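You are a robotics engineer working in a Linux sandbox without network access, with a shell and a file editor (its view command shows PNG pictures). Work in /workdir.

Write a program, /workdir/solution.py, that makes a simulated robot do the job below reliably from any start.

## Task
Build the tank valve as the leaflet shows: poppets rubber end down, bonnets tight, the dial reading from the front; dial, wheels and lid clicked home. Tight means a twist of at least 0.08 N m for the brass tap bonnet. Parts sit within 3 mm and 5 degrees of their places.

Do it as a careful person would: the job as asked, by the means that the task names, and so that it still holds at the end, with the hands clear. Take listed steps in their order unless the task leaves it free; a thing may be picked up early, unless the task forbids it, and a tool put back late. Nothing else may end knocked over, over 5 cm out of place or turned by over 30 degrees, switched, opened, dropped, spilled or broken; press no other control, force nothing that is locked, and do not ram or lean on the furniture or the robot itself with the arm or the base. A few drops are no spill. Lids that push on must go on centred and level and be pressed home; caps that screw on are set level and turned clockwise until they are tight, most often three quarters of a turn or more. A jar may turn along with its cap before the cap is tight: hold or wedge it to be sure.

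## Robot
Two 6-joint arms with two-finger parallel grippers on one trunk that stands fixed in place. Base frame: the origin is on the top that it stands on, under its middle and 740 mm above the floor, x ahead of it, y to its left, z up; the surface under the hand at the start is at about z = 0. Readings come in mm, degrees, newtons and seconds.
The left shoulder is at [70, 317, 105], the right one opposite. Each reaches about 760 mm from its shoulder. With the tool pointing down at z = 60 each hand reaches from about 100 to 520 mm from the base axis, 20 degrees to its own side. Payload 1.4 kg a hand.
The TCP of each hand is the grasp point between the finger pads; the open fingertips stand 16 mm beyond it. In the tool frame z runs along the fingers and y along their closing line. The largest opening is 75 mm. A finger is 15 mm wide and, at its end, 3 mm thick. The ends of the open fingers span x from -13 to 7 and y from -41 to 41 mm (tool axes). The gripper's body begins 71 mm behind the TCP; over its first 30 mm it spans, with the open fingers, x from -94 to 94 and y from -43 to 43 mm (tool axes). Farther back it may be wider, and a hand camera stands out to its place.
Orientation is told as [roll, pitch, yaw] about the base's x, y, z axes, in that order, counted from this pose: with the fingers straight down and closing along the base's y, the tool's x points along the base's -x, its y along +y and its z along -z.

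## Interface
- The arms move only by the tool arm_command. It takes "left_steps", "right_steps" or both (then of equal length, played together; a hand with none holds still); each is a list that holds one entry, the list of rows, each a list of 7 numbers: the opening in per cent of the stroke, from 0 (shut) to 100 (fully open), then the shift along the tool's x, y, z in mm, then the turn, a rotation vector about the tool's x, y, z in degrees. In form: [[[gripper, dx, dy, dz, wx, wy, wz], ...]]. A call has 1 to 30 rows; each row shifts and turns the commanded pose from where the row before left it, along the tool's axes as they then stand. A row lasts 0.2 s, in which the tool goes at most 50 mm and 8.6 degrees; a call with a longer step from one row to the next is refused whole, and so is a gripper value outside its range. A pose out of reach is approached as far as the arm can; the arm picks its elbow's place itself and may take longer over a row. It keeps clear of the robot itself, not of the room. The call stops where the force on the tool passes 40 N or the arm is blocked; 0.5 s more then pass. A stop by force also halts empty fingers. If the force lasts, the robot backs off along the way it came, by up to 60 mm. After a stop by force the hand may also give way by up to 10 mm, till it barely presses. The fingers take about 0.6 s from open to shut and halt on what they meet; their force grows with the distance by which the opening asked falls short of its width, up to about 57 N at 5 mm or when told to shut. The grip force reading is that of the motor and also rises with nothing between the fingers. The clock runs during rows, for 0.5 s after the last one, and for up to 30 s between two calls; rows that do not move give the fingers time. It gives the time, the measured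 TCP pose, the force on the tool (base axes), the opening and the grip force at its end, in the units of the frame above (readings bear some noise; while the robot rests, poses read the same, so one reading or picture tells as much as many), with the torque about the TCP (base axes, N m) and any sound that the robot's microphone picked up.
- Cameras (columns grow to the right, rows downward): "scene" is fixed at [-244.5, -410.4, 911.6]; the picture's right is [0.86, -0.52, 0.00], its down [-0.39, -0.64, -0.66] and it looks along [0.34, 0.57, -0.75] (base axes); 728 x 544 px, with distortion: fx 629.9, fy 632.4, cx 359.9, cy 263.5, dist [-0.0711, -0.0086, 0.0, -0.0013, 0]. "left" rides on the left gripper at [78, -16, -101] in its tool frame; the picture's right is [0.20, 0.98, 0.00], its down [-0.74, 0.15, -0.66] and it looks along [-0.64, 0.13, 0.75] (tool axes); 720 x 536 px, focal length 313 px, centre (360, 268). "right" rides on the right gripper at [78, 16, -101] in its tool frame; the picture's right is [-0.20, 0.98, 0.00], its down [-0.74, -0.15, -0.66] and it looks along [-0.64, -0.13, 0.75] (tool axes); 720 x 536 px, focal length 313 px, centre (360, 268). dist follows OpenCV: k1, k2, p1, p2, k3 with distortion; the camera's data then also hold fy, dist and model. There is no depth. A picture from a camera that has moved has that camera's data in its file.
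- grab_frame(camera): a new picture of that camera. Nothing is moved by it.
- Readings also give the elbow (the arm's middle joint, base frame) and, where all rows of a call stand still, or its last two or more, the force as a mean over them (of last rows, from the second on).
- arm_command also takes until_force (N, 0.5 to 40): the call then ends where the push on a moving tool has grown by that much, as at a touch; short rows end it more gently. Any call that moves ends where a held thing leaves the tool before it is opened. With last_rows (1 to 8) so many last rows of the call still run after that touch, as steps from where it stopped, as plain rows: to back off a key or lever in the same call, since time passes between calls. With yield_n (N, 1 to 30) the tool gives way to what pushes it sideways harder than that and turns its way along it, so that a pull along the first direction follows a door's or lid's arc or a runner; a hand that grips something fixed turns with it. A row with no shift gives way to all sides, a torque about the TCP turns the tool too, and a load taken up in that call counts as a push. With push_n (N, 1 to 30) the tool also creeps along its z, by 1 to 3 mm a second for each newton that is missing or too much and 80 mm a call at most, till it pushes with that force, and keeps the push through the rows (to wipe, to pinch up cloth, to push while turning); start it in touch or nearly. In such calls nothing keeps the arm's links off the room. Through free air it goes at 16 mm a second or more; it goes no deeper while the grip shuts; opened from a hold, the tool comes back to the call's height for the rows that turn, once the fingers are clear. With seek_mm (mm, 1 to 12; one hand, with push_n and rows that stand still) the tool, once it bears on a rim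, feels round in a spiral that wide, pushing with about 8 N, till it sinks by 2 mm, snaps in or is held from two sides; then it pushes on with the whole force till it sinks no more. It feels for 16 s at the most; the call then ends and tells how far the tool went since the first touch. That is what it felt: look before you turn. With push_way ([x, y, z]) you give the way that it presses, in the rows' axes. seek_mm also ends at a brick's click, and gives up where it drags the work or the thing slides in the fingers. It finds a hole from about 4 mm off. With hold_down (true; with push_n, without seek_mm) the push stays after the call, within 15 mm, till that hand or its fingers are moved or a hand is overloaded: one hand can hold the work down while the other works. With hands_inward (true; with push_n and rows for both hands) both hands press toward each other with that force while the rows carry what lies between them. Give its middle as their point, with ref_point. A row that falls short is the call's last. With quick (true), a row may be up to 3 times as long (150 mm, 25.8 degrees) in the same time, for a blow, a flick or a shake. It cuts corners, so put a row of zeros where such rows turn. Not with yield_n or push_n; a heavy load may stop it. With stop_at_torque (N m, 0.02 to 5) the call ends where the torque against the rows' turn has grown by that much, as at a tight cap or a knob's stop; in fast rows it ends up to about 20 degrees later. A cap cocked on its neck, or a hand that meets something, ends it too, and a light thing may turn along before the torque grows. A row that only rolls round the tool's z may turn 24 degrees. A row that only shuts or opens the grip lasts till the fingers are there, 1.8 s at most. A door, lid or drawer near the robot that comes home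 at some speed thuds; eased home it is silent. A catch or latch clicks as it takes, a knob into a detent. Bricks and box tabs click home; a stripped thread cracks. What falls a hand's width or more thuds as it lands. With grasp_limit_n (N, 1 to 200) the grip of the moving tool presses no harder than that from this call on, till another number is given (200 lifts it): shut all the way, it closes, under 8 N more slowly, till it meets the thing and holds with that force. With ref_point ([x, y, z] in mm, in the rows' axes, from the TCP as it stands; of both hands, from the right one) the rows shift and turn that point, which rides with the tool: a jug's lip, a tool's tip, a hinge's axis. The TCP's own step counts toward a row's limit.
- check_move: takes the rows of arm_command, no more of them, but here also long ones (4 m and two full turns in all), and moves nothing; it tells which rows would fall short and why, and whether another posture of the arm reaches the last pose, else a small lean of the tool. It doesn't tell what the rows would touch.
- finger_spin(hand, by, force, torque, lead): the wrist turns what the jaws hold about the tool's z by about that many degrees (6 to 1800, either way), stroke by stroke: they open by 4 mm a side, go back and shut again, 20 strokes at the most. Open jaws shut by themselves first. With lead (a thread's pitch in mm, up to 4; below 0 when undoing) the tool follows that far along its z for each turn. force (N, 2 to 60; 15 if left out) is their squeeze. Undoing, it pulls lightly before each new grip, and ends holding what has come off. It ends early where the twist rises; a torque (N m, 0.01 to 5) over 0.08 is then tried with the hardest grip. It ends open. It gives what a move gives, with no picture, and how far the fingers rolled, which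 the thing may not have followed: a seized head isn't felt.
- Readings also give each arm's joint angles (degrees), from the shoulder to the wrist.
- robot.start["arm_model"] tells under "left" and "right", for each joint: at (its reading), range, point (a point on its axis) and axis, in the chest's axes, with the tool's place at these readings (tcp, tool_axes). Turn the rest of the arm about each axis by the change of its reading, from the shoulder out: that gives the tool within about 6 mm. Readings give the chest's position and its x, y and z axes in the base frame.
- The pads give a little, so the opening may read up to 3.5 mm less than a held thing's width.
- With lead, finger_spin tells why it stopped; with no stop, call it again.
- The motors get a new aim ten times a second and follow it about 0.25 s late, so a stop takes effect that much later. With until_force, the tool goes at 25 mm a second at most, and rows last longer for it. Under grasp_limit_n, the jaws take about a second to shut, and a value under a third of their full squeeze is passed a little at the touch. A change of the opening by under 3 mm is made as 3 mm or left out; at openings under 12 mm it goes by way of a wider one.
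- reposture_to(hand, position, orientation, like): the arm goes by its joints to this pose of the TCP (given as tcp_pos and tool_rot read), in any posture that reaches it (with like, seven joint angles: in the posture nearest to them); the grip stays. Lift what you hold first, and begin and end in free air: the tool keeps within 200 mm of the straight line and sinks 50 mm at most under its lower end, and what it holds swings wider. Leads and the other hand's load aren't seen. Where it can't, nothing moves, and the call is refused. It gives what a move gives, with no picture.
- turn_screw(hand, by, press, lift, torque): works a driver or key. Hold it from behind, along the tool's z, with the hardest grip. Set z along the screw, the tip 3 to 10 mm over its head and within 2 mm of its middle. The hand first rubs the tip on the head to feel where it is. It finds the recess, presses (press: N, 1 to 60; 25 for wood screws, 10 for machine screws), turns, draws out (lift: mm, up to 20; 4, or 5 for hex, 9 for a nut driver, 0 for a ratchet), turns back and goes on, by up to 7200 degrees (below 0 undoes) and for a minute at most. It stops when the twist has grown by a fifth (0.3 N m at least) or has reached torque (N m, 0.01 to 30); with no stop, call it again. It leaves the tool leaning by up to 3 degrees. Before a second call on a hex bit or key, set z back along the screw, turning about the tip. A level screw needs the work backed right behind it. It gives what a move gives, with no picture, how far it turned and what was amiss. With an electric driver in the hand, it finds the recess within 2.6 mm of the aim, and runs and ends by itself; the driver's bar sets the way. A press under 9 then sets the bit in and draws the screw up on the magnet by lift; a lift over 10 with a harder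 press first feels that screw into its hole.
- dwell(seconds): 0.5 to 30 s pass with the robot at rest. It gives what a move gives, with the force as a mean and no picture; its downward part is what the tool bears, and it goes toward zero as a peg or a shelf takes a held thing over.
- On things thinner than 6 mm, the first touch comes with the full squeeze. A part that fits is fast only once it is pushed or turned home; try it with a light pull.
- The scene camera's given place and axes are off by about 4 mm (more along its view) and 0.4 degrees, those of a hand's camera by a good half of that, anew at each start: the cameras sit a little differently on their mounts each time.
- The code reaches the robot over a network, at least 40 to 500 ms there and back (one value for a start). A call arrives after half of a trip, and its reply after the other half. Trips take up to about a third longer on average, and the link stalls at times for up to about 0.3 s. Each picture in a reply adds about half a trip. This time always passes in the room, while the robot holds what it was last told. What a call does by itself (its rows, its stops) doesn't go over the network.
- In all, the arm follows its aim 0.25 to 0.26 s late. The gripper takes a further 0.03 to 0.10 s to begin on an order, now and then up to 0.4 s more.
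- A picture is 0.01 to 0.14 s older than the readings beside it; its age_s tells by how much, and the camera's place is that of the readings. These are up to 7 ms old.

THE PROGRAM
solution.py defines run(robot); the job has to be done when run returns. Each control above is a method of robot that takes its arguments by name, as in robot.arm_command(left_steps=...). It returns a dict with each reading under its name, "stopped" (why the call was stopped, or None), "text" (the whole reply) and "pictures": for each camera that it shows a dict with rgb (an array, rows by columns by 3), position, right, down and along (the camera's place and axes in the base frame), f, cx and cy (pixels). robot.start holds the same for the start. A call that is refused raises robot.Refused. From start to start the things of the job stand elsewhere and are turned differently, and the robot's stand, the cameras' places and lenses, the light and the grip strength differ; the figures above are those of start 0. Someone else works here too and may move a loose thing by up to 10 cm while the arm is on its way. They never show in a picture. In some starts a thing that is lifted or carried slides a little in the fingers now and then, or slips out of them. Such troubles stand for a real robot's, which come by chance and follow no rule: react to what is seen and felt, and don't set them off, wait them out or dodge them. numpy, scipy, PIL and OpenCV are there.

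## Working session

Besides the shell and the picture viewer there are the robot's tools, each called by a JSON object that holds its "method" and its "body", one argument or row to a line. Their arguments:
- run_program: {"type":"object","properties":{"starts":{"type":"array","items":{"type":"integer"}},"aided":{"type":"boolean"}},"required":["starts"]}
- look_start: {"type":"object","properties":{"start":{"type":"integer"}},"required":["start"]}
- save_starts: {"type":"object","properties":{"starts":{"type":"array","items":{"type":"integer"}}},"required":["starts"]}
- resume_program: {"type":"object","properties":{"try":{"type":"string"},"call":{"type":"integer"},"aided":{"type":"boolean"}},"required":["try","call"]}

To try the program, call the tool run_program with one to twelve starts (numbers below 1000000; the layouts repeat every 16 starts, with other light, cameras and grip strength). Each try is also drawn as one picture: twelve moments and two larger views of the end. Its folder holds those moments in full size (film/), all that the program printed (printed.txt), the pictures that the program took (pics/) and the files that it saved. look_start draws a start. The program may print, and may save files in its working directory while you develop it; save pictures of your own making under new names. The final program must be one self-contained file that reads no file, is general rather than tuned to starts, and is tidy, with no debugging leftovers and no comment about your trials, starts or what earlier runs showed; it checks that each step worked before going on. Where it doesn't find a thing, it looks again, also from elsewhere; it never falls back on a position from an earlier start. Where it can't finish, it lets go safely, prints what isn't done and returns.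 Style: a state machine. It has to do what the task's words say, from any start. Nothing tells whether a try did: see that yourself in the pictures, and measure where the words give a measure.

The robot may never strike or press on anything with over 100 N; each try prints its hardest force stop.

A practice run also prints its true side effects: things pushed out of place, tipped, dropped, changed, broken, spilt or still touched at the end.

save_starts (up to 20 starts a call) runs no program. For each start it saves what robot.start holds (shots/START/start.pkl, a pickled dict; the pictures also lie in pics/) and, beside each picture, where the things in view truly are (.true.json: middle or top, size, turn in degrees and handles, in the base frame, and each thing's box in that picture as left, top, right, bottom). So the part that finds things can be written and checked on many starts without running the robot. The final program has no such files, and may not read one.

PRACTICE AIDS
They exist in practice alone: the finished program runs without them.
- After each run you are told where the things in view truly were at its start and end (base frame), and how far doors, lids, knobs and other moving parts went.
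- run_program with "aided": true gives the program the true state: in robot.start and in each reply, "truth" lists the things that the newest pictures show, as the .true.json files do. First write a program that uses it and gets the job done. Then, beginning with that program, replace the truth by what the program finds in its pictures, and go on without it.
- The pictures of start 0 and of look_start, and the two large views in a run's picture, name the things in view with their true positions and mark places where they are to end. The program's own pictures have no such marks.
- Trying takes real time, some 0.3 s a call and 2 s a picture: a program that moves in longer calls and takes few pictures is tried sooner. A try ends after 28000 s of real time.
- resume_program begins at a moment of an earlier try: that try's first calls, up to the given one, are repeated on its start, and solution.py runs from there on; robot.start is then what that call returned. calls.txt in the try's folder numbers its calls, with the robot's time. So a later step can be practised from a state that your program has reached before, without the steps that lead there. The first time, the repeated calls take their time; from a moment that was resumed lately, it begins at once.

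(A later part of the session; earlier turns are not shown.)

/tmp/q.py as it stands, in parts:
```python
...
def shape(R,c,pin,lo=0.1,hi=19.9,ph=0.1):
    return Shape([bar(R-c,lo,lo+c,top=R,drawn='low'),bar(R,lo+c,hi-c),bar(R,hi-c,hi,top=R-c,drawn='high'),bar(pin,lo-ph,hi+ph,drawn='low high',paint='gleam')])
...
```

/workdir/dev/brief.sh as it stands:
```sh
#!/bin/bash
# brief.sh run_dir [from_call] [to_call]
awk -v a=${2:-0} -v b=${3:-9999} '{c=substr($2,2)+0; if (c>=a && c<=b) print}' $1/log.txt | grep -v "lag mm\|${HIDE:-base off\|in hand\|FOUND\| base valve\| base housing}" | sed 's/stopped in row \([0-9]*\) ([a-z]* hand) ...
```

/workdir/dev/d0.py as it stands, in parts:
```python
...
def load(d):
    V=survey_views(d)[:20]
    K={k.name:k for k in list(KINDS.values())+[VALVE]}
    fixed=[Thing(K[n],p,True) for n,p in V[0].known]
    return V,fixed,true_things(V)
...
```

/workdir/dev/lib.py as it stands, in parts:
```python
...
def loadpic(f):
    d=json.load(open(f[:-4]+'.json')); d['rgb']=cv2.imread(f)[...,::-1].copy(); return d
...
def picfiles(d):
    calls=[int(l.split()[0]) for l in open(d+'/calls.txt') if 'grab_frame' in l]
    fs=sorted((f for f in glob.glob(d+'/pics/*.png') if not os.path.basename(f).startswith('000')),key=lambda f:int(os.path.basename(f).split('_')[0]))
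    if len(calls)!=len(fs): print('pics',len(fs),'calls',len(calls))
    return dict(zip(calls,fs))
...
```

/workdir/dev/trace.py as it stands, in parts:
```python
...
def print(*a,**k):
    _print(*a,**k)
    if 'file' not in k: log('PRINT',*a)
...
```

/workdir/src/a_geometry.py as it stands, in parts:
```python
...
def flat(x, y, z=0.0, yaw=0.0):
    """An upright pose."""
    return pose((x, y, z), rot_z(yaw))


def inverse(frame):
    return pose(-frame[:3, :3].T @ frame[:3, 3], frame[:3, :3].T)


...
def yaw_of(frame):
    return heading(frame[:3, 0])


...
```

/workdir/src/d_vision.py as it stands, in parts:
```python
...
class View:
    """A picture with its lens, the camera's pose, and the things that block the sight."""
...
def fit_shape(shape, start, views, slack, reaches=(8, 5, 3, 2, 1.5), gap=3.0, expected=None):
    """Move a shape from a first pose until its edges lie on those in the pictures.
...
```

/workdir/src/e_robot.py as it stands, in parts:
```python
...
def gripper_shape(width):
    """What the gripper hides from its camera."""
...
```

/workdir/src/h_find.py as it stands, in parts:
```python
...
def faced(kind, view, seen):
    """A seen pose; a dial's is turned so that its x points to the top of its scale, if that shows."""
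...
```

```bash
cd /workdir && cat src/h_spot.py; ls runs | tail -30; cat dev/lib.py | head -40
```

```text
# --------------------------------------------------------------------------------------
# Telling loose things by their paint and their outline.
# --------------------------------------------------------------------------------------

# The least and the most of three tones: brightness, red over green, and green over blue,
# as logarithms, and less those of the bench.
PAINTS = {
    "bench": ((-0.35, -0.04, -0.05), (0.25, 0.06, 0.08)),
    "black": ((-9, -0.08, -0.1), (-0.35, 0.08, 0.08)),
    "white": ((0.3, -0.15, -0.1), (9, 0.12, 0.15)),
    "steel": ((-9, -0.05, -0.05), (9, 0.09, 0.11)),
    "mirror": ((-9, -0.05, -0.05), (9, 0.3, 0.4)),
    "brown": ((-9, 0.15, 0.12), (0.2, 0.32, 0.33)),
    "brass": ((-9, 0.11, 0.28), (9, 0.35, 0.8)),
    "gleam": ((-0.3, -0.05, 0.16), (9, 0.35, 0.8)),
    "yellow": ((-9, 0.12, 0.8), (9, 0.42, 9)),
    "red": ((-9, 0.55, -0.1), (9, 9, 0.3)),
    "green": ((-9, -9, 0), (9, -0.3, 0.6))}
COARSEST = 2.1                          # mm a pixel; beyond this a picture tells nothing
SURE, LIKELY, GONE = 0.53, 0.36, 0.27   # scores: a thing is there; worth another look; not there
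MOST_DOUBT = 4.5
CELL = 4
CELLS = np.stack(np.meshgrid(np.arange(-20, 880, CELL), np.arange(-900, 901, CELL), [0.0]), -1)[:, :, 0]


@dataclass(eq=False)
class Lead:
    """What may be a missing thing."""
    thing: Thing
    score: float
    view: View
    points: int = 0     # on its outline

    @property
    def rank(self):
        """Of two readings of one blot, the better is that which explains more edges."""
        return self.score * self.points ** 0.3


def painted(tones, paint):
    """How well tones agree with a paint, from 0 to 1."""
    low, high = np.array(PAINTS[paint], np.float32)
    share = np.clip(1 - (np.maximum(low - tones, tones - high) / (0.25, 0.08, 0.14)).max(axis=-1), 0, 1)
    return share * np.clip(np.abs(tones[..., 0]) / 0.2, 0, 1) if paint == "steel" else share


def shrunk(mask, cells):
    return cv2.erode(mask.astype(np.uint8), np.ones((2 * cells + 1,) * 2))


def doubt_from(eye, points):
    """How far off the place of a thing on the bench may be when it is seen from the eye."""
    return np.sum((points - eye) ** 2, axis=-1) / np.maximum(eye[2] - points[..., 2], 20) / 200


class Spotter:
    def __init__(self, bench, eyes):
        self.bench, self.eyes = bench, eyes
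        self.upset = {BONNET}       # kinds that are looked for in every way that they can lie
        self.fallen = set()         # and those that may also lie on other things, or lean on them
        self.leads = []
        self.misgrips = []          # places where the fingers closed on nothing

    def open_sight(self, view, points):
        """Which points are near enough, and are hidden by no known thing."""
        to_camera = inverse(view.camera)
        view.screens = [(thing.kind.shape, to_camera @ thing.pose, 3.0) for thing in self.bench.things]
        local = carry(to_camera, points)
        shown = self.bench.within(points) & (np.linalg.norm(local, axis=-1) < COARSEST * view.focal[0])
        shown[shown] = view.shows(local[shown])
        return shown

    def tones(self, view):
        if view.tones is None:
            red, green, blue = np.moveaxis(np.log(view.image + 10), 2, 0)
            tones, size = np.dstack([(red + green + blue) / 3, red - green, green - blue]), red.shape[::-1]
            pixels = np.stack(np.meshgrid(np.arange(4, size[0], 8), np.arange(4, size[1], 8)), axis=-1)
            coarse = cv2.resize(tones, pixels.shape[1::-1], interpolation=cv2.INTER_AREA)
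            bare = self.open_sight(view, view.on_level(pixels, 0).reshape(coarse.shape))
            usual = np.array([4.7, 0.02, 0.07])
            bare &= np.abs(coarse - usual)[..., 1:].max(axis=2) < 0.13
            if bare.sum() > 50:
                usual = np.median(coarse[bare], axis=0)
            levels = (np.where(bare, coarse[..., 0], usual[0]) * 45).astype(np.uint8)
            tones[..., 0] -= cv2.resize(cv2.GaussianBlur(cv2.medianBlur(levels, 21) / 45, (0, 0), 2), size)
            tones[..., 1:] -= usual[1:]
            view.tones = tones
        return view.tones

    def patches(self, view, kind):
        """Spots where the picture has a blot of a kind's paint, or a knot of edges on a plain ground."""
        def blots(cue, points, weights, count):
            radius = (19 if kind is LID else max(8, min(kind.shape.size[:2]) / 2)) / CELL
            scores = weights * np.subtract(*(cv2.GaussianBlur(cue, (0, 0), spread * radius + 0.5) for spread in (0.6, 2.0)))
            return [points[spot] for spot in peaks(scores, count, round(2.5 * radius) + 3) if scores[spot] > 0.12]

        cells = CELLS + UP * self.bench.floor(CELLS)[..., None] * (kind in self.fallen)
        shown, edges = self.open_sight(view, cells + UP * 12), edge_maps(view, 2).max(axis=0)
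        points = cells + UP * min(0.65 * kind.shape.size[2], 12 if kind is POPPET else np.inf)
        paint = painted(view.sample(view.project(points), self.tones(view)), "mirror" if kind is POPPET else kind.paint)
        if kind is POPPET:
            spots = blots(view.sample(view.project(points), edges), points, cv2.blur(paint, (3, 3)) * shrunk(shown, 1), 6)
        else:
            spots = blots(paint * shown, points, shown, 5 if kind in self.fallen else 3)
        tank = shrunk(shown & (np.abs(cells[..., 2] - TANK_TOP) < 4), 2)
        return spots + blots(view.sample(view.project(cells + UP * 3), edges) * tank, cells + UP * 3, tank, 3)

    def likeness(self, thing, view):
        """How much of a thing is in sight, and how well the picture has its paints and bare bench round it."""
        shape, placed = thing.kind.shape, inverse(view.camera) @ thing.pose
        tones, eye = self.tones(view), inverse(placed)[:3, 3]
        if carry(placed, shape.corners)[:, 2].min() < 20:
            return 0.0, 0.0
        self.eyes.screen(view, thing)
        corners = view.pixels(carry(placed, shape.middle + (shape.corners - shape.middle) * 1.5))
        pixels = np.stack(np.meshgrid(*np.linspace(corners.min(0), corners.max(0), 50).T), -1).reshape(-1, 2)
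        behind = eye + unit(view.rays(pixels)) @ thing.pose[:3, :3] * (norm(eye - shape.middle) + shape.radius)
        solids = [solid for solid in shape.solids if solid.paint != "clear"]
        shares = np.array([solid.crossing(behind, eye, 0.0) for solid in solids])
        paints = np.array([solid.paint or thing.kind.paint for solid in solids])[shares.argmax(axis=0)]
        shares = shares.max(axis=0)
        shown = view.shows(carry(placed, behind + (eye - behind) * shares[:, None]))
        inside, around = shown & (shares > 0), shown & shape.hides(behind, eye, 6.0) & ~shape.hides(behind, eye, 2.0)
        eye, ground, taken = view.camera[:3, 3], view.on_level(pixels, 0), np.zeros(len(pixels), bool)
        for other in self.bench.things:
            if other is not thing and other.kind is not STAND:
                local = inverse(other.pose)
                covered = other.kind.shape.hides(carry(local, ground), carry(local, eye), 3.0)
                if self.bench.carries(other, thing):
                    around &= ~covered
                else:
                    taken |= covered
        if not inside.any():
            return 0.0, 0.0
        tones = view.sample(pixels[None], tones)[0]
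        groups = [painted(tones[inside & (paints == paint)], paint) for paint in sorted(set(paints[inside]))]
        within = math.exp(np.average([math.log(0.03 + 0.97 * group.mean()) for group in groups],
                                     weights=[math.sqrt(len(group)) for group in groups]))
        bare = (painted(tones[around], "bench").sum() + 4) / (around.sum() + 5)
        return inside.sum() / np.sum(shares > 0), math.sqrt(within * bare) * (1 - 0.5 * taken[inside].mean())

    def score(self, thing, view, fit):
        in_sight, likeness = self.likeness(thing, view)
        return fit.quality * likeness * min(1, in_sight / 0.5) * fit.points / (fit.points + 10)

    def blackness(self, view, placed):
        """How surely the poppet's rubber end is where a pose has it; below zero if that end is seen to be bare."""
        toward = unit(carry(inverse(placed), view.camera[:3, 3]))
        end_on = toward[2] < -0.3
        end = ring(2.5, 0.5) if end_on else ring(5.9, 1.2)[ring(1, 0) @ toward > 0.5]
        end = end[view.shows(carry(inverse(view.camera) @ placed, end))]
        if len(end) < 4:
            return 0.0
        slid = carry(placed, end + np.linspace(-1.5, 1.5, 1 if end_on else 5)[:, None, None] * UP * (not end_on))
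        black = -0.75 - np.median(view.sample(view.project(slid), self.tones(view))[..., 0], axis=1).min()
        return black if end_on else max(black, 0.0)

    def marked(self, kind, view, seen):
        """A seen pose, turned as the marks on the thing tell: the dial's scale, and the poppet's black end."""
        self.eyes.screen(view, Thing(kind, seen))
        if kind is POPPET:
            other = seen @ kind.end_over_end
            return other if self.blackness(view, other) > self.blackness(view, seen) + 0.1 + 0.2 * seen[2, 2] else seen
        return faced(kind, view, seen)

    def identify(self, kind, view, spot, reach, floor):
        """The thing of a kind near a spot that suits the picture best."""
        eye, shape, best = view.camera[:3, 3], kind.shape, Lead(None, 0.0, view)
        shifts = level_shifts(reach, max(2 * norm(spot - eye) / view.focal[0], reach / 16))
        trials = [([rest], 0.93 if rank and kind not in self.fallen else 1.0) for rank, rest in enumerate(kind.rests[:None if kind in self.upset else 1])]
        if kind in self.fallen and shape.radius < 40 and self.bench.gap(spot) < shape.radius and doubt_from(eye, spot) < 2.5:
            trials.append(([lying(shape, rot_y(tilt) @ rot_z(spin)) for tilt in np.arange(22.5, 180, 22.5)
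                            for spin in np.arange(0, kind.period or 30, 30)], 0.85))
        for rests, odds in trials:
            leaning, poses = len(rests) > 1, []
            for rest in rests if odds > best.score + 0.3 * leaning else ():
                middle = carry(rest, shape.middle)
                place = eye + (spot - eye) * (floor + middle[2] - eye[2]) / (spot[2] - eye[2])
                period = kind.period if abs(rest[2, 2]) > 0.99 else 360
                turns = np.arange(0, period, 22.5 if leaning else min(15, 400 / shape.radius, period / 4)) if period else [0]
                poses += [flat(*place, yaw) @ pose(-middle) @ rest for yaw in turns]
            self.eyes.screen(view, Thing(kind, pose(spot - shape.middle)))
            for promise, start in search_shape(view, shape, poses, shifts, keep=8 if leaning else 3):
                if (promise + 0.25) * odds > max(best.score, 0.55):
                    fit = self.eyes.fit_resting(Thing(kind, start), [view], start, leaning)
                    thing = Thing(kind, self.marked(kind, view, fit.pose), doubt=doubt_from(eye, spot))
                    if self.bench.gap(thing.middle) > 1:
                        lead = Lead(thing, odds * self.score(thing, view, fit), view, fit.points)
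                        best = lead if lead.rank > best.rank else best
        return best

    def candidates(self, view, kind):
        """The things of a kind that the picture may show."""
        spots = [(spot, 11 + 0.45 * kind.shape.radius) for spot in self.patches(view, kind)]
        spots += [(lead.thing.middle, 6 + 2 * lead.thing.doubt) for lead in self.leads
                  if lead.thing.kind is kind and self.open_sight(view, lead.thing.middle[None])[0]]
        found = [self.identify(kind, view, spot, reach, self.bench.floor(spot) * (kind in self.fallen)) for spot, reach in spots]
        for block in self.bench.find(BLOCK) if kind is POPPET else ():
            for x in POPPET_HOLES:
                spot = carry(block.pose, UP * POPPET_HOLE_FLOOR + kind.shape.middle + (x, 0, 0))
                found.append(self.identify(kind, view, spot, 5, POPPET_HOLE_FLOOR))
                found[-1].score *= 1.3      # little of it shows there, but it is a likely place
        return sorted((lead for lead in found if lead.score > LIKELY
                       and sum(norm(place - lead.thing.middle) < 12 for place in self.misgrips) < 2),
                      key=lambda lead: -lead.score)

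    def agreed(self, first, second):
        """The thing that two leads stand for if they show the same from two sides, or else None."""
        eyes = np.array([lead.view.camera[:3, 3] for lead in (first, second)])
        middles = np.array([lead.thing.middle for lead in (first, second)])
        rays, doubt = unit(middles - eyes), min(first.thing.doubt, second.thing.doubt)
        depths = np.linalg.lstsq(rays.T * (1, -1), middles[1] - middles[0], rcond=None)[0]
        ends = middles + rays * depths[:, None]
        if (first.thing.kind is not second.thing.kind or angle_between(*rays) < 20 or doubt > MOST_DOUBT
                or np.abs(depths).max() > 25 or norm(ends[0] - ends[1]) > 2 + first.thing.doubt + second.thing.doubt):
            return None
        options = []
        for lead in (first, second):
            thing = Thing(lead.thing.kind, shifted(lead.thing.pose, ends.mean(axis=0) - lead.thing.middle), doubt=doubt)
            thing.pose = self.eyes.fit_resting(thing, [first.view, second.view], thing.pose, True).pose
            for each in (thing, lead.thing):
                scores = [self.rescore(each, view).score for view in (first.view, second.view)]
                options.append((min(sum(scores), 3 * min(scores)) - 0.06 * (at_rest(each.kind, each.pose) is None), each))
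        score, thing = max(options, key=lambda option: option[0])
        return thing if score > 2 * LIKELY + 0.15 else None

    def rescore(self, thing, view):
        """Fit a thing to a picture from its present pose."""
        fit = self.eyes.fit_resting(thing, [view], thing.pose, at_rest(thing.kind, thing.pose) is None)
        seen = Thing(thing.kind, self.marked(thing.kind, view, fit.pose), doubt=doubt_from(view.camera[:3, 3], thing.middle))
        return Lead(seen, self.score(seen, view, fit), view, fit.points)

    def discover(self, view):
        """Add the missing things that the picture shows well, or that it bears out. Returns new leads."""
        new = []
        for kind in self.bench.missing():
            for lead in self.candidates(view, kind):
                thing = lead.thing
                if kind not in self.bench.missing() or self.bench.gap(thing.middle) < 1:
                    continue
                plain = carry(thing.pose, kind.shape.corners)[:, 2].min() < 13 and at_rest(kind, thing.pose) is not None
                if not (plain and lead.score > SURE and thing.doubt < MOST_DOUBT):
                    thing = next(filter(None, (self.agreed(old, lead) for old in self.leads)), None)
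                if thing:
                    thing.pose = first_of(at_rest(kind, thing.pose), thing.pose)
                    self.bench.things.append(thing)
                    self.bench.ground.append(thing.pose[:2, 3])
                elif all(norm(other.thing.middle - lead.thing.middle) > 8 for other in new):
                    new.append(lead)
        self.leads = [lead for lead in self.leads + new
                      if lead.thing.kind in self.bench.missing() and self.bench.gap(lead.thing.middle) > 1][-16:]
        view.maps.clear()
        return new

    def confirm(self, thing, view):
        """Look for a thing round where it was last seen. Take its pose, or strike it off if it is gone."""
        self.bench.things.remove(thing)
        kind, floor = thing.kind, carry(thing.pose, thing.kind.shape.corners)[:, 2].min()
        same = self.rescore(thing, view)
        other = self.identify(kind, view, thing.middle, 8 + 3 * thing.doubt + 0.3 * kind.shape.radius, floor * (floor > 5))
        best = same if same.rank > 0.93 * other.rank else other
        if best.score < GONE:
            return False
        thing.pose, thing.doubt = self.marked(kind, view, nearest_turn(kind, best.thing.pose, thing.pose)), best.thing.doubt
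        self.bench.things.append(thing)
        return True

    def review(self, view, skip=None):
        """Bring up to date the loose things that the picture shows well. Returns those that are gone."""
        gone = []
        for thing in [thing for thing in self.bench.things if not thing.seated and thing is not skip]:
            doubt = doubt_from(view.camera[:3, 3], thing.middle)
            in_sight, likeness = self.likeness(thing, view) if doubt < 3 else (0, 0)
            if in_sight > 0.85 and (doubt < 0.6 * thing.doubt or likeness < 0.5):
                if self.confirm(thing, view):
                    thing.pose = first_of(at_rest(thing.kind, thing.pose), thing.pose)
                else:
                    gone.append(thing)
        return gone

015_start104
015_start96
015_start97
015_start98
015_start99
016_start114
016_start115
016_start117
016_start119
016_start120
016_start121
016_start123
016_start125
017_start8
017_start9
018_start128
018_start129
019_start130
019_start131
019_start132
019_start133
019_start134
019_start135
019_start136
019_start137
019_start139
019_start140
019_start141
019_start142
020_start140
"""loads src/*.py into this namespace + dev helpers"""
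import glob,json,pickle,os,sys,time
for _f in sorted(glob.glob('/workdir/src/*.py')):
    exec(compile(open(_f).read(),_f,'exec'))
np.set_printoptions(precision=2, suppress=True, linewidth=220)
def loadpic(f):
    d=json.load(open(f[:-4]+'.json')); d['rgb']=cv2.imread(f)[...,::-1].copy(); return d
def overlay(view,items,crop=None,sc=3,gamma=0.8,pad=12,size=None):
    """items: (shape, placed in camera frame[, colour])"""
    outs=[view.outline(it[0],it[1],gap=4/sc)[1] for it in items]
    if crop is None:
        a=np.vstack(outs)
        if len(a)==0: a=np.array([[360,200.]])
        crop=np.r_[np.maximum(a.min(0)-pad,0),np.minimum(a.max(0)+pad,view.rgb.shape[1::-1])].astype(int)
    crop=np.array(crop)
    if size: sc=size/max(crop[2]-crop[0],crop[3]-crop[1])
    im=cv2.resize(view.rgb[crop[1]:crop[3],crop[0]:crop[2],::-1],None,fx=sc,fy=sc,interpolation=cv2.INTER_CUBIC if sc>=1 else cv2.INTER_AREA)
    im=(255*(im/255.)**gamma).astype(np.uint8)
    for it,px in zip(items,outs):
        for u in (px-crop[:2]+.5)*sc-.5:
            x,y=int(round(u[0])),int(round(u[1]))
            if 0<=x<im.shape[1] and 0<=y<im.shape[0]: im[y,x]=it[2] if len(it)>2 else (255,255,0)
    return im
def montage(ims,cols,out,labels=None):
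    H=max(i.shape[0] for i in ims);W=max(i.shape[1] for i in ims)
    M=np.zeros(((len(ims)+cols-1)//cols*H,cols*W,3),np.uint8)
    for k,i in enumerate(ims):
        M[k//cols*H:k//cols*H+i.shape[0],k%cols*W:k%cols*W+i.shape[1]]=i
        if labels: cv2.putText(M,str(labels[k]),(k%cols*W+2,k//cols*H+12),0,0.42,(0,255,255),1)
    cv2.imwrite(out,M)
def truth(st):
    T={}
    for f in glob.glob(f'/workdir/shots/{st}/pics/*.true.json'):
        for t in json.load(open(f))['things']: T[t['name'],tuple(t['centre'])]=t
    return list(T.values())
def mkview(d):
    v=View(dict(rgb=d['rgb'],f=313,cx=360,cy=268,right=[1,0,0],down=[0,1,0],along=[0,0,1],position=[0,0,0]))
    v.camera=d['camera']; v.joints=d['joints']; v.hand=[(gripper_shape(round(d['width'])),inverse(d['mount']),1.5)]; v.tag=d['tag']; v.h=d['h']
    return v
def cropat(v,p,rmm,size=260,g=0.7):
```

```bash
cd /workdir && ls runs/019_start133 | head -20; grep -n "dial\|valve q" runs/019_start133/log.txt | grep -v "leads\|FOUND" | cut -c1-200 | head -30; python3 - <<'E'
import json,glob
for st in (1,5,0,2):
    f=glob.glob(f'/workdir/shots/{st}/pics/*scene.true.json')[0]
    d=json.load(open(f))
    print(st,[ (t['name'],t.get('centre'),t.get('yaw')) for t in d['things'] if 'valve' in t['name'] or 'tank' in t['name'] or 'dial' in t['name']], [k for k in d if k!='things'])
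E
```

```text
calls.txt
film
film.png
fits.pkl
log.txt
pics
printed.txt
solution.py
6:   6 c5      valve q 0.58 [ 294.  -270.3   -4.4    0.9    0.6  -10.2]
7:   8 c5      valve q 0.73 [ 312.7 -293.3    1.6    0.     0.2    0.7]
71: 212 c40     confirm dial True at [254.5  75.2   7.7] tilt 0 yaw 110 doubt 1.7 scores [0.8, 0.8]
109: 266 c53     base valve q0.88 1008 at [ 315.  -299.    38.8] tilt 0.2 yaw 0.0
116: 268 c55     base valve q0.90 1043 at [ 315.3 -298.9   38.5] tilt 0.0 yaw 0.1
132: 274 c62     base valve q0.90 998 at [ 315.1 -298.2   38.7] tilt 0.2 yaw 0.1
161: 293 c71     base valve q0.80 985 at [ 314.5 -300.4   38.4] tilt 0.1 yaw -0.1
170: 296 c74     base valve q0.82 1034 at [ 315.3 -299.9   38.6] tilt 0.1 yaw -0.0
189: 302 c82     base valve q0.80 974 at [ 314.6 -299.8   38.4] tilt 0.1 yaw 0.1
218: 316 c91     base valve q0.87 917 at [ 314.9 -300.    38.4] tilt 0.0 yaw -0.2
225: 318 c93     base valve q0.87 1034 at [ 315.3 -299.8   38.9] tilt 0.1 yaw -0.1
243: 324 c101    base valve q0.88 935 at [ 315.  -300.1   38.6] tilt 0.0 yaw -0.1
250: 326 c103    base valve q0.88 947 at [ 315.1 -299.2   38.8] tilt 0.1 yaw 0.1
279: 396 c120    base valve q0.87 979 at [ 314.5 -300.2   38.7] tilt 0.1 yaw -0.2
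343: 423 c145    base valve q0.84 648 at [ 314.6 -299.8   38.7] tilt 0.1 yaw -0.1
350: 425 c147    base valve q0.83 742 at [ 314.7 -300.4   38.9] tilt 0.2 yaw -0.0
365: 430 c153    base valve q0.83 634 at [ 314.6 -300.1   38.7] tilt 0.1 yaw 0.1
372: 432 c155    base valve q0.90 787 at [ 315.1 -298.8   38.5] tilt 0.0 yaw 0.1
408: 515 c176    base valve q0.86 1009 at [ 315.2 -300.    39. ] tilt 0.1 yaw -0.0
436: 528 c185    base valve q0.87 824 at [ 315.8 -299.5   39.4] tilt 0.1 yaw -0.1
443: 530 c187    base valve q0.88 869 at [ 316.2 -298.7   39. ] tilt 0.1 yaw 0.2
466: 536 c197    base valve q0.84 928 at [ 315.8 -298.3   39.1] tilt 0.1 yaw 0.1
472: 537 c197 MOVE dial right cost 4.1 from [254.5  75.2   7.5] tilt 8/8 w 36 bite 4 final
477: 541 c200    confirm dial False at [254.5  75.2   7.5] tilt 0 yaw 110 doubt 1.7 scores [0.0]
482: 542 c200 MOVE dial right cost 4.8 from [299.7 115.6   7.5] tilt 8/8 w 36 bite 4 final
486: 543 c202    confirm dial True at [301.6 115.3   8.5] tilt 0 yaw 94 doubt 1.0 scores [0.79, 0.79]
498: 548 c208    load dial q0.89 148 at [302.8 116.3  55.1] tilt 1.9 yaw 94.5
504: 554 c210    load dial q0.82 152 at [ 293.5 -301.1  114.6] tilt 1.0 yaw 0.5
506: 554 c210    base valve q0.92 913 at [ 314.7 -299.3   38.6] tilt 0.1 yaw 0.0
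511: 556 c212    load dial q0.79 152 at [ 292.9 -298.5   91.9] tilt 0.5 yaw -8.0
1 [('yellow valve housing', [135.0, -530.0, 38.0], 45.0), ('level dial', [358.0, 63.0, 8.0], -79.0), ('tank valve leaflet', [596.0, -353.0, 133.0], -91.0)] ['time_s']
5 [('yellow valve housing', [150.0, -520.0, 38.0], -148.0), ('level dial', [255.0, 75.0, 8.0], 20.0), ('tank valve leaflet', [660.0, -353.0, 133.0], -89.0)] ['time_s']
0 [('yellow valve housing', [380.0, 0.0, 38.0], -169.0), ('level dial', [302.0, 571.0, 8.0], -82.0)] ['time_s']
2 [('yellow valve housing', [378.0, -347.0, 38.0], 87.0), ('level dial', [318.0, 187.0, 8.0], 148.0), ('tank valve leaflet', [578.0, -278.0, 133.0], -89.0)] ['time_s']
```

```bash
cd /workdir && W=200 dev/brief.sh runs/019_start133 208 226; echo; grep -n "load dial\|check dial" runs/018_start129/log.txt | cut -c1-160; for r in runs/019_start1{30,31,32,34,37,39,40,42} runs/018_start128; do echo $r $(grep "load dial\|check dial" $r/log.txt | sed 's/.*yaw//' | tr '\n' ' '); done
```

```text
c208 load dial q0.89 148 at [302.8 116.3 55.1] tilt 1.9 yaw 94.5
c208 CARRY
c209 arm r 23 t733 tcp [293.4, -302.7, 130.7] F [-1.2, -1.1, -1.3] w 34.8
c209 INSERT
c210 load dial q0.82 152 at [ 293.5 -301.1 114.6] tilt 1.0 yaw 0.5
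c210 over seat [ 0.8 -1.8 106.9 0.1 -1.1 8.4]
c211 arm r 5 u10 t736 tcp [292.2, -300.0, 107.7] F [-0.4, 0.3, -0.8] w 34.8
c212 load dial q0.79 152 at [ 292.9 -298.5 91.9] tilt 0.5 yaw -8.0
c212 over seat [-0.3 0.8 84.2 0.1 -0.5 0.6]
c213 arm r 1 t738 tcp [293.0, -300.7, 107.5] F [-0.4, -0.5, -0.5] w 34.8
c214 arm r 3 u7 t739 tcp [293.5, -302.0, 101.9] F [-0.2, 0.2, 0.1] w 34.8
c215 arm r 4 u7 t741 tcp [292.8, -300.4, 97.0] F [2.8, -0.7, 6.2] w 34.8
c216 arm r 13 u30 t745 tcp [292.2, -300.2, 83.2] F [-1.5, -1.7, 18.5] w 34.6 heard: snap STOP13
c217 arm r 3 t746 tcp [292.0, -301.2, 84.5] F [-3.6, 0.5, -4.2] w 34.3
c218 arm r 1 t747 tcp [292.0, -301.1, 84.4] F [1.6, 0.5, 4.7] w 34.3
c219 arm r 1 t749 tcp [292.0, -300.3, 84.7] F [-1.9, -0.8, -7.3] w 34.3
c219 RELEASE
c220 arm r 2 t750 tcp [292.1, -300.6, 84.0] F [2.5, 0.1, 7.4] w 34.3
c221 arm r 2 t751 tcp [291.9, -300.7, 84.8] F [-2.1, 0.2, -7.6] w 34.3
c222 arm r 2 t753 tcp [291.9, -300.5, 84.4] F [2.1, 0.2, 3.5] w 34.3
c223 arm r 3 t754 tcp [290.8, -304.3, 84.7] F [-0.3, -4.9, 5.6] w 45.1
c224 arm r 5 t756 tcp [288.2, -301.8, 114.2] F [-0.3, -0.7, -0.5] w 45.4
c224 CHECK
c225 check dial q0.94 181 at [ 292.8 -299.3 81.8] tilt 1.4 yaw -0.3
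c225 off [-0.4 0. 0. -0.1 1.4 -0.3] likeness fast True
c225 SURVEY
c225 PLAN
c225 MOVE red wheel right cost 2.3 from [ 262.6 -165. 8. ] tilt 0/0 w 33 bite 4 final
c225 APPROACH
c226 arm r 9 t760 tcp [262.0, -152.9, 74.1] F [0.2, -0.4, 1.3] w 55.4

459: 353 c193    load dial q0.73 157 at [359.5  64.6  52.8] tilt 3.7 yaw 10.6
465: 357 c195    load dial q0.73 157 at [ 292.8 -301.3  115.6] tilt 0.5 yaw 0.2
472: 359 c197    load dial q0.75 158 at [ 294.4 -299.1   93.6] tilt 0.0 yaw 0.8
498: 368 c207    check dial q0.96 182 at [ 292.8 -300.3   81.7] tilt 1.1 yaw -0.5
runs/019_start130 -122.4 -0.3 0.0 -0.5
runs/019_start131 -4.7 -0.2 -0.6 -0.2
runs/019_start132 -30.1 -0.0 0.2 -0.1
runs/019_start134 -7.2 -0.0 -0.3 -0.1
runs/019_start137 -29.5 0.1 -0.3 -0.3
runs/019_start139 -9.7 -0.1 -1.1 0.2
runs/019_start140 -49.7 -0.2 0.1 -0.4
runs/019_start142 -62.2 -0.1 0.3 -0.1
runs/018_start128 7.7 -0.1 0.7 -0.4
```

```bash
cd /workdir && cat dev/show.py; cat runs/019_start133/calls.txt | sed -n 205,222p | cut -c1-200; ls runs/019_start133/pics | head -5; ls runs/019_start133/film
```

```text
"""show.py run_dir [calls or a-b ...] : overlay the logged fits on the pictures"""
from lib import *
d=sys.argv[1]; F=pickle.load(open(d+'/fits.pkl','rb'))['fits']
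want=set(); size=int(os.environ.get('SZ',370)); R=os.environ.get('R')
for a in sys.argv[2:]:
    a=a.split('-'); want|=set(range(int(a[0]),int(a[-1])+1))
K={k.name:k for k in list(KINDS.values())+[VALVE]}; ims=[];labs=[]
for c,f in picfiles(d).items():
    if c not in want: continue
    v=View(loadpic(f)); fs=[x for x in F if x["call"]==c and x["kind"]]
    if fs: v.hand=[(gripper_shape(round(fs[0]['width'])),inverse(fs[0]['mount']),1.5)]
    items=[(K[x['kind']].shape,inverse(x['camera'])@x['pose'],(0,255,255) if x['tag']=='base' else (255,255,0)) for x in fs if not(os.environ.get('NOBASE') and x['tag']=='base')]
    main=[x for x in fs if x['tag']!='base']
    if main:
        p=carry(inverse(main[0]['camera'])@main[0]['pose'],K[main[0]['kind']].shape.middle); u=v.pixels(p); r=(float(R) if R else K[main[0]['kind']].shape.radius*1.1+22)*313/norm(p)
    else: u=np.array([360,200.]); r=float(R)*2 if R else 130
    crop=np.r_[np.clip(u-r,0,(700,516)),np.clip(u+r,20,(720,536))].astype(int)
    if os.environ.get('RAW'): items=[]
    ims.append(overlay(v,items,crop,size=size,gamma=.7)[::-1,::-1]); labs.append(f'{c} '+' '.join(f"{x['tag']} {x['q']:.2f}" for x in fs))
montage(ims,min(len(ims),1500//size),'v/a.png',labs)
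205 722.4 s arm_command
206 724.9 s arm_command
207 726.9 s arm_command
208 727.3 s grab_frame
209 733.3 s arm_command
210 733.8 s grab_frame
211 736.0 s arm_command
212 736.4 s grab_frame
213 737.8 s arm_command
214 739.4 s arm_command
215 741.2 s arm_command
216 744.7 s arm_command
217 746.3 s arm_command
218 747.4 s arm_command
219 748.6 s arm_command
220 750.0 s arm_command
221 751.3 s arm_command
222 752.6 s arm_command
000_left.json
000_left.png
000_right.json
000_right.png
000_scene.json
00_0s.png
01_24s.png
02_64s.png
03_91s.png
04_134s.png
05_178s.png
06_235s.png
07_336s.png
08_440s.png
09_621s.png
10_820s.png
11_999s.png
```

```bash
cd /workdir && cat > dev/dial1.py <<'E'
from lib import *
for d in sys.argv[1:]:
    F=pickle.load(open(d+'/fits.pkl','rb'))['fits']; P=picfiles(d)
    c0=[x for x in F if x['tag']=='check' and x['kind']=='dial'][-1]; out=[]
    for x in F:
        if x['tag']=='base' and x['call']>=c0['call'] and x['kind']=='valve':
            v=View(loadpic(P[x['call']])); v.camera=x['camera']; v.hand=[(gripper_shape(round(x['width'])),inverse(x['mount']),1.5)]
            s=x['pose']@flat(*WELL,74.3); f=fit_shape(DIAL.shape,s,[v],(.7,.7,1,1,1,.01),(3,2,1.5),2.0)
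            r=faced(DIAL,v,f.pose); out.append('c%d:%s(q%.1f)'%(x['call'],'-' if r is f.pose else '%.1f'%yaw_of(inverse(x['pose'])@r),f.quality))
    print(d,*out)
E
OMP_NUM_THREADS=1 PYTHONPATH=$PYTHONPATH python3 dev/dial1.py runs/019_start133 runs/018_start129 runs/019_start132 runs/019_start139
```

```text
runs/019_start133 c225:4.5(q0.9) c234:5.5(q0.9) c236:4.5(q0.9) c246:5.0(q0.9) c259:4.5(q0.9) c261:4.5(q0.9) c269:5.5(q1.0) c279:-(q0.0) c284:4.5(q0.4) c290:4.5(q1.0)
runs/018_start129 c207:4.0(q1.0) c216:4.5(q0.9) c218:4.5(q0.9) c226:4.5(q0.9) c238:4.5(q0.8) c240:4.5(q0.9) c252:4.5(q0.9) c261:-(q0.0) c266:4.0(q0.4) c271:4.5(q1.0)
runs/019_start132 c215:0.0(q1.0) c226:-0.0(q0.9) c228:-0.0(q0.9) c238:-0.0(q0.9) c247:-(q1.0) c250:0.5(q0.9) c260:-0.0(q0.9) c270:-(q0.5) c275:0.5(q1.0) c280:-(q1.0)
runs/019_start139 c229:-0.5(q1.0) c238:0.5(q1.0) c240:0.5(q1.0) c247:0.5(q1.0) c256:1.5(q0.9) c259:1.5(q0.9) c269:1.5(q0.9) c279:-(q0.4) c283:0.5(q1.0) c293:-(q1.0)
```

```bash
cd /workdir && NOBASE=1 RAW=1 R=28 python3 dev/show.py runs/019_start133 202 208 210 212 && cp v/a.png v/b.png && NOBASE=1 RAW=1 R=28 python3 dev/show.py runs/018_start129 187 193 195 197 && python3 -c "
import cv2,numpy as np
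a=cv2.imread('v/a.png');b=cv2.imread('v/b.png');w=max(a.shape[1],b.shape[1])
cv2.imwrite('v/a.png',np.vstack([np.pad(x,((0,0),(0,w-x.shape[1]),(0,0))) for x in (b,a)]))"; W=200 dev/brief.sh runs/018_start129 186 207
```

```text
c186 check rotor q0.86 140 at [ 293. -300.3 72.2] tilt 0.5 yaw 15.2
c186 off [ 0. -0. 0.5 -0.4 0.1 0. ] likeness fast False
c186 SURVEY
c186 PLAN
c186 MOVE dial right cost 4.4 from [358.1 62.8 7.5] tilt 8/8 w 36 bite 4 final
c186 APPROACH
c187 arm r 14 t609 tcp [355.1, 64.1, 65.9] F [-1.8, -2.5, -0.9] w 57.8
c188 confirm dial True at [358.4 63.6 10.1] tilt 0 yaw 11 doubt 1.0 scores [0.79, 0.79]
c188 confirm green wheel True at [382. 190.3 10.8] tilt 0 yaw 1 doubt 1.7 scores [0.77, 0.77, 0.77, 0.34]
c188 GRASP
c189 arm r 2 t611 tcp [354.6, 64.8, 49.5] F [2.0, 2.0, 0.7] w 57.8
c190 arm r 6 u12 t613 tcp [355.3, 66.0, 26.4] F [-0.2, -0.1, 0.5] w 57.8
c191 arm r 3 {'grasp_limit_n': 30.0} t615 tcp [355.2, 65.7, 25.1] F [0.8, -0.1, -0.1] w 35.0
c192 arm r 5 t616 tcp [355.8, 66.0, 69.7] F [-1.7, -2.3, 0.4] w 35.0
c193 load dial q0.73 157 at [359.5 64.6 52.8] tilt 3.7 yaw 10.6
c193 CARRY
c194 arm r 19 t622 tcp [290.3, -300.8, 131.6] F [0.9, -0.5, 0.3] w 35.0
c194 INSERT
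c195 load dial q0.73 157 at [ 292.8 -301.3 115.6] tilt 0.5 yaw 0.2
c195 over seat [ -1.2 -1.2 107.1 -0. 0.6 -0.6]
c196 arm r 5 u10 t624 tcp [291.6, -298.7, 109.6] F [1.0, -0.4, -0.1] w 35.0
c197 load dial q0.75 158 at [ 294.4 -299.1 93.6] tilt 0.0 yaw 0.8
c197 over seat [ 0.6 0.4 85. -0.1 0.3 0.3]
c198 arm r 1 t625 tcp [290.2, -299.7, 108.6] F [1.0, 1.6, 0.1] w 35.0
c199 arm r 1 t626 tcp [290.5, -298.9, 108.3] F [0.4, -0.9, 0.2] w 35.0
c200 arm r 3 u7 t627 tcp [291.4, -299.2, 104.1] F [0.0, -0.5, -0.6] w 35.0
c201 arm r 4 u7 t628 tcp [291.8, -299.1, 97.3] F [0.0, -0.2, 1.9] w 35.0
c202 arm r 13 u30 t632 tcp [292.8, -299.6, 78.7] F [-1.8, -0.7, 17.1] w 35.0 heard: snap STOP13
c203 arm r 3 t633 tcp [293.3, -299.5, 80.2] F [-0.9, 0.1, -7.6] w 35.0
c204 arm r 2 t634 tcp [293.1, -299.2, 79.7] F [1.1, -1.8, 3.1] w 35.0
c204 RELEASE
c205 arm r 3 t636 tcp [293.0, -300.1, 79.8] F [-0.2, 0.2, 3.4] w 45.0
c206 arm r 5 t638 tcp [291.5, -300.9, 110.6] F [-0.1, -0.2, -0.8] w 45.1
c206 CHECK
c207 check dial q0.96 182 at [ 292.8 -300.3 81.7] tilt 1.1 yaw -0.5
c207 off [-0.3 0.1 -0.1 0.3 1.1 -0.7] likeness fast True
c207 SURVEY
c207 PLAN
c207 MOVE red wheel right cost 2.4 from [ 407.5 -182.3 8. ] tilt 8/8 w 33 bite 4 final
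c207 APPROACH
```

View /workdir/v/a.png

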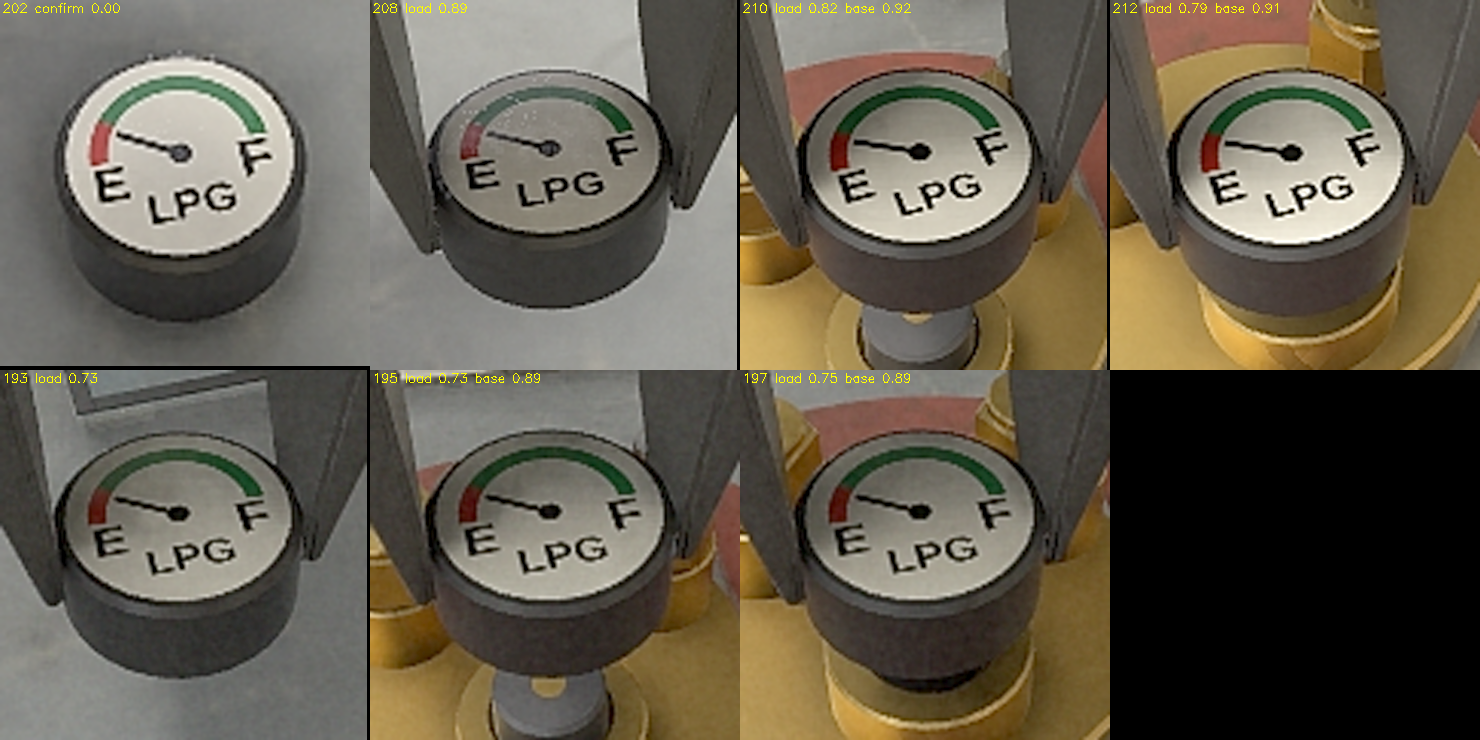

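```bash
cd /workdir && cat > dev/st3.py <<'E'
import re,sys,glob
for d in sorted(sum([glob.glob(f'/workdir/runs/{a}_*') for a in sys.argv[1:]],[])):
    L=[l for l in open(d+'/log.txt') if 'lag mm' not in l]; out=[]; kind=None; prev=None
    for l in L:
        m=re.search(r'MOVE (.*?) (left|right) cost',l)
        if m: kind=m.group(1)
        m=re.search(r'tcp \[(.*?)\] F \[(.*?)\]',l)
        if m:
            z=float(m.group(1).split(',')[2]); f=float(m.group(2).split(',')[2])
            if 'snap' in l or 'click' in l or "'until_force': 30" in l: out.append('%s[%s dz%.0f F%.0f%s]'%(kind.split()[-1][:2],(re.search(r"until_force': (\d+)",l) or [0,'-'])[1],prev-z,f,'*' if 'snap' in l or 'click' in l else ''))
            prev=z
    print(d[-3:],*out)
E
python3 dev/st3.py 018 019; grep -n "MOVE.*wheel" runs/019_start131/log.txt | cut -c1-150
```

```text
128 di[30 dz11 F10*] wh[30 dz14 F10*] wh[30 dz13 F13*] li[30 dz2 F13*]
129 di[30 dz19 F17*] wh[30 dz13 F15*] wh[30 dz18 F14*] li[30 dz3 F4] li[30 dz3 F13*]
130 di[30 dz13 F27*] wh[30 dz16 F25*] wh[30 dz13 F21*] li[30 dz13 F29*]
131 di[30 dz12 F28*] wh[30 dz20 F28*] wh[30 dz26 F17*] li[30 dz16 F28*]
132 di[30 dz12 F29*] wh[30 dz22 F20*] wh[30 dz19 F26*] li[30 dz12 F26*]
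133 di[30 dz14 F18*] wh[30 dz16 F15*] wh[30 dz22 F12*] li[30 dz2 F19*]
134 di[30 dz5 F9*] wh[30 dz11 F14*] wh[30 dz11 F16*] li[30 dz2 F17*]
135 di[30 dz20 F23*] wh[30 dz18 F24*] wh[30 dz20 F25*]
136
137 di[30 dz10 F12*] wh[30 dz4 F10*] wh[30 dz17 F25*] li[30 dz4 F12*]
139 di[30 dz17 F28*] wh[30 dz19 F23*] wh[30 dz17 F26*] li[30 dz3 F11*]
140 di[30 dz14 F26*] wh[30 dz20 F30*] wh[30 dz14 F21*] li[30 dz8 F24*]
141
142 di[30 dz5 F15*] wh[30 dz13 F12*] wh[30 dz25 F15*] li[30 dz2 F19] li[30 dz3 F20] li[30 dz6 F25]
527: 555 c215 MOVE red wheel right cost 2.9 from [130.2 -83.7   8. ] tilt 8/8 w 33 bite 4 final
593: 581 c240 MOVE green wheel right cost 4.0 from [ 51.2 102.1   8. ] tilt 8/8 w 33 bite 4 final
702: 627 c282 MOVE green wheel right cost 2.7 from [ 179.9 -180.     8. ] tilt 8/8 w 33 bite 4 final
```

```bash
cd /workdir && HIDE="base off\|FOUND\| base valve\| base housing" W=150 dev/brief.sh runs/019_start131 246 268
```

```text
c246 arm r 5 t705 tcp [45.8, 102.0, 72.4] F [0.6, -0.6, -0.7] w 32.9
c247 load green wheel q0.84 232 at [ 51.6 103.3 50.8] tilt 1.2 yaw 87.2
c247 in hand [-1.6 0.1 -0.1 0.2 1.2 0.3] slide [-0.7 0. -1. 0. 1.2 0.1]
c247 CARRY
c248 arm r 18 t710 tcp [207.7, -26.9, 116.8] F [0.5, 2.4, 0.1] w 32.9
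c249 arm r 18 t714 tcp [325.8, -125.3, 147.0] F [-0.3, 0.9, 0.5] w 32.9
c249 INSERT
c250 load green wheel q0.74 232 at [ 328.5 -124.7 132.2] tilt 0.5 yaw -120.4
c250 in hand [-1.6 0.1 0.2 0.2 0.7 0.3] slide [-0.2 0.1 0.4 -0. -0.5 0. ]
c250 over seat [ 0.4 -2.8 124.2 -0.6 -0.2 -0.3]
c251 arm r 1 t716 tcp [327.8, -126.0, 144.2] F [0.4, 1.0, 0.1] w 32.9
c252 arm r 3 u10 t717 tcp [328.0, -126.6, 129.8] F [0.5, 1.1, 0.5] w 32.9
c253 load green wheel q0.71 233 at [ 331.1 -126. 115.1] tilt 0.6 yaw -119.8
c253 in hand [-1.6 0.1 0.2 0.3 0.8 0.1] slide [-0.1 0. 0.4 0.1 -0.3 -0.2]
c253 over seat [ 0.5 0.1 107.2 0.2 0.2 0.3]
c254 arm r 1 t718 tcp [328.2, -126.4, 128.7] F [0.1, -0.1, -0.8] w 32.9
c255 arm r 3 u7 t719 tcp [328.4, -125.8, 124.7] F [0.3, 1.5, 2.9] w 32.9
c256 arm r 6 u7 t721 tcp [329.3, -127.0, 124.5] F [-0.8, -0.5, -0.7] w 32.9 STOP3
c257 load green wheel q0.66 231 at [ 332.3 -126.5 110.1] tilt 3.8 yaw -120.2
c257 in hand [-0.6 0.2 -0.1 0.4 -3.3 0. ] slide [-0. 0.1 0.2 0.3 -4.5 -0.3]
c257 over seat [ 0. 0.9 102.5 -3.9 0.1 -0. ]
c258 arm r 2 t722 tcp [329.4, -126.3, 128.2] F [-0.2, -0.8, -0.2] w 32.9
c259 load green wheel q0.69 233 at [ 332.3 -125.7 113.6] tilt 3.8 yaw -120.3
c259 in hand [-0.7 0.1 0.2 0.3 -3.4 0.2] slide [-0.1 0. 0.4 0.1 -4.5 -0.2]
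c259 over seat [ -0.5 0.7 105.9 -3.8 0.1 -0.1]
c260 arm r 1 t724 tcp [327.0, -125.4, 128.4] F [1.1, 1.4, 0.7] w 32.9
c261 arm r 1 t724 tcp [326.8, -125.5, 127.3] F [1.1, 0.3, 0.8] w 32.9
c262 arm r 1 t725 tcp [326.7, -125.5, 127.8] F [-0.9, -1.1, -1.3] w 32.9
c263 arm r 3 u7 t727 tcp [327.2, -126.0, 124.4] F [0.3, 2.2, 1.7] w 32.9
c264 arm r 6 u7 t728 tcp [327.4, -126.9, 124.1] F [-1.5, -0.5, -0.3] w 32.9 STOP4
c265 load green wheel q0.72 233 at [ 331.4 -126.7 109.8] tilt 0.7 yaw -120.2
c265 in hand [-0.5 0.1 0.2 0.2 -4.1 0.3] slide [-0. 0. 0.4 0. -5.3 -0.1]
c265 over seat [ 0.6 0.6 102.3 -0.4 0.1 -0.1]
c266 arm r 2 t730 tcp [328.4, -126.9, 128.4] F [0.1, 0.6, -0.1] w 32.9
c267 load green wheel q0.70 232 at [ 332.3 -126.7 114.2] tilt 1.1 yaw -120.0
c267 in hand [-0.3 0.2 0.1 0.2 -4.7 0.1] slide [ 0. 0.1 0.3 0. -5.9 -0.3]
c267 over seat [ -0.1 1.3 106.2 -1. 0. 0.1]
c268 arm r 1 t731 tcp [326.1, -126.0, 127.9] F [0.1, 0.8, 0.3] w 32.9
```

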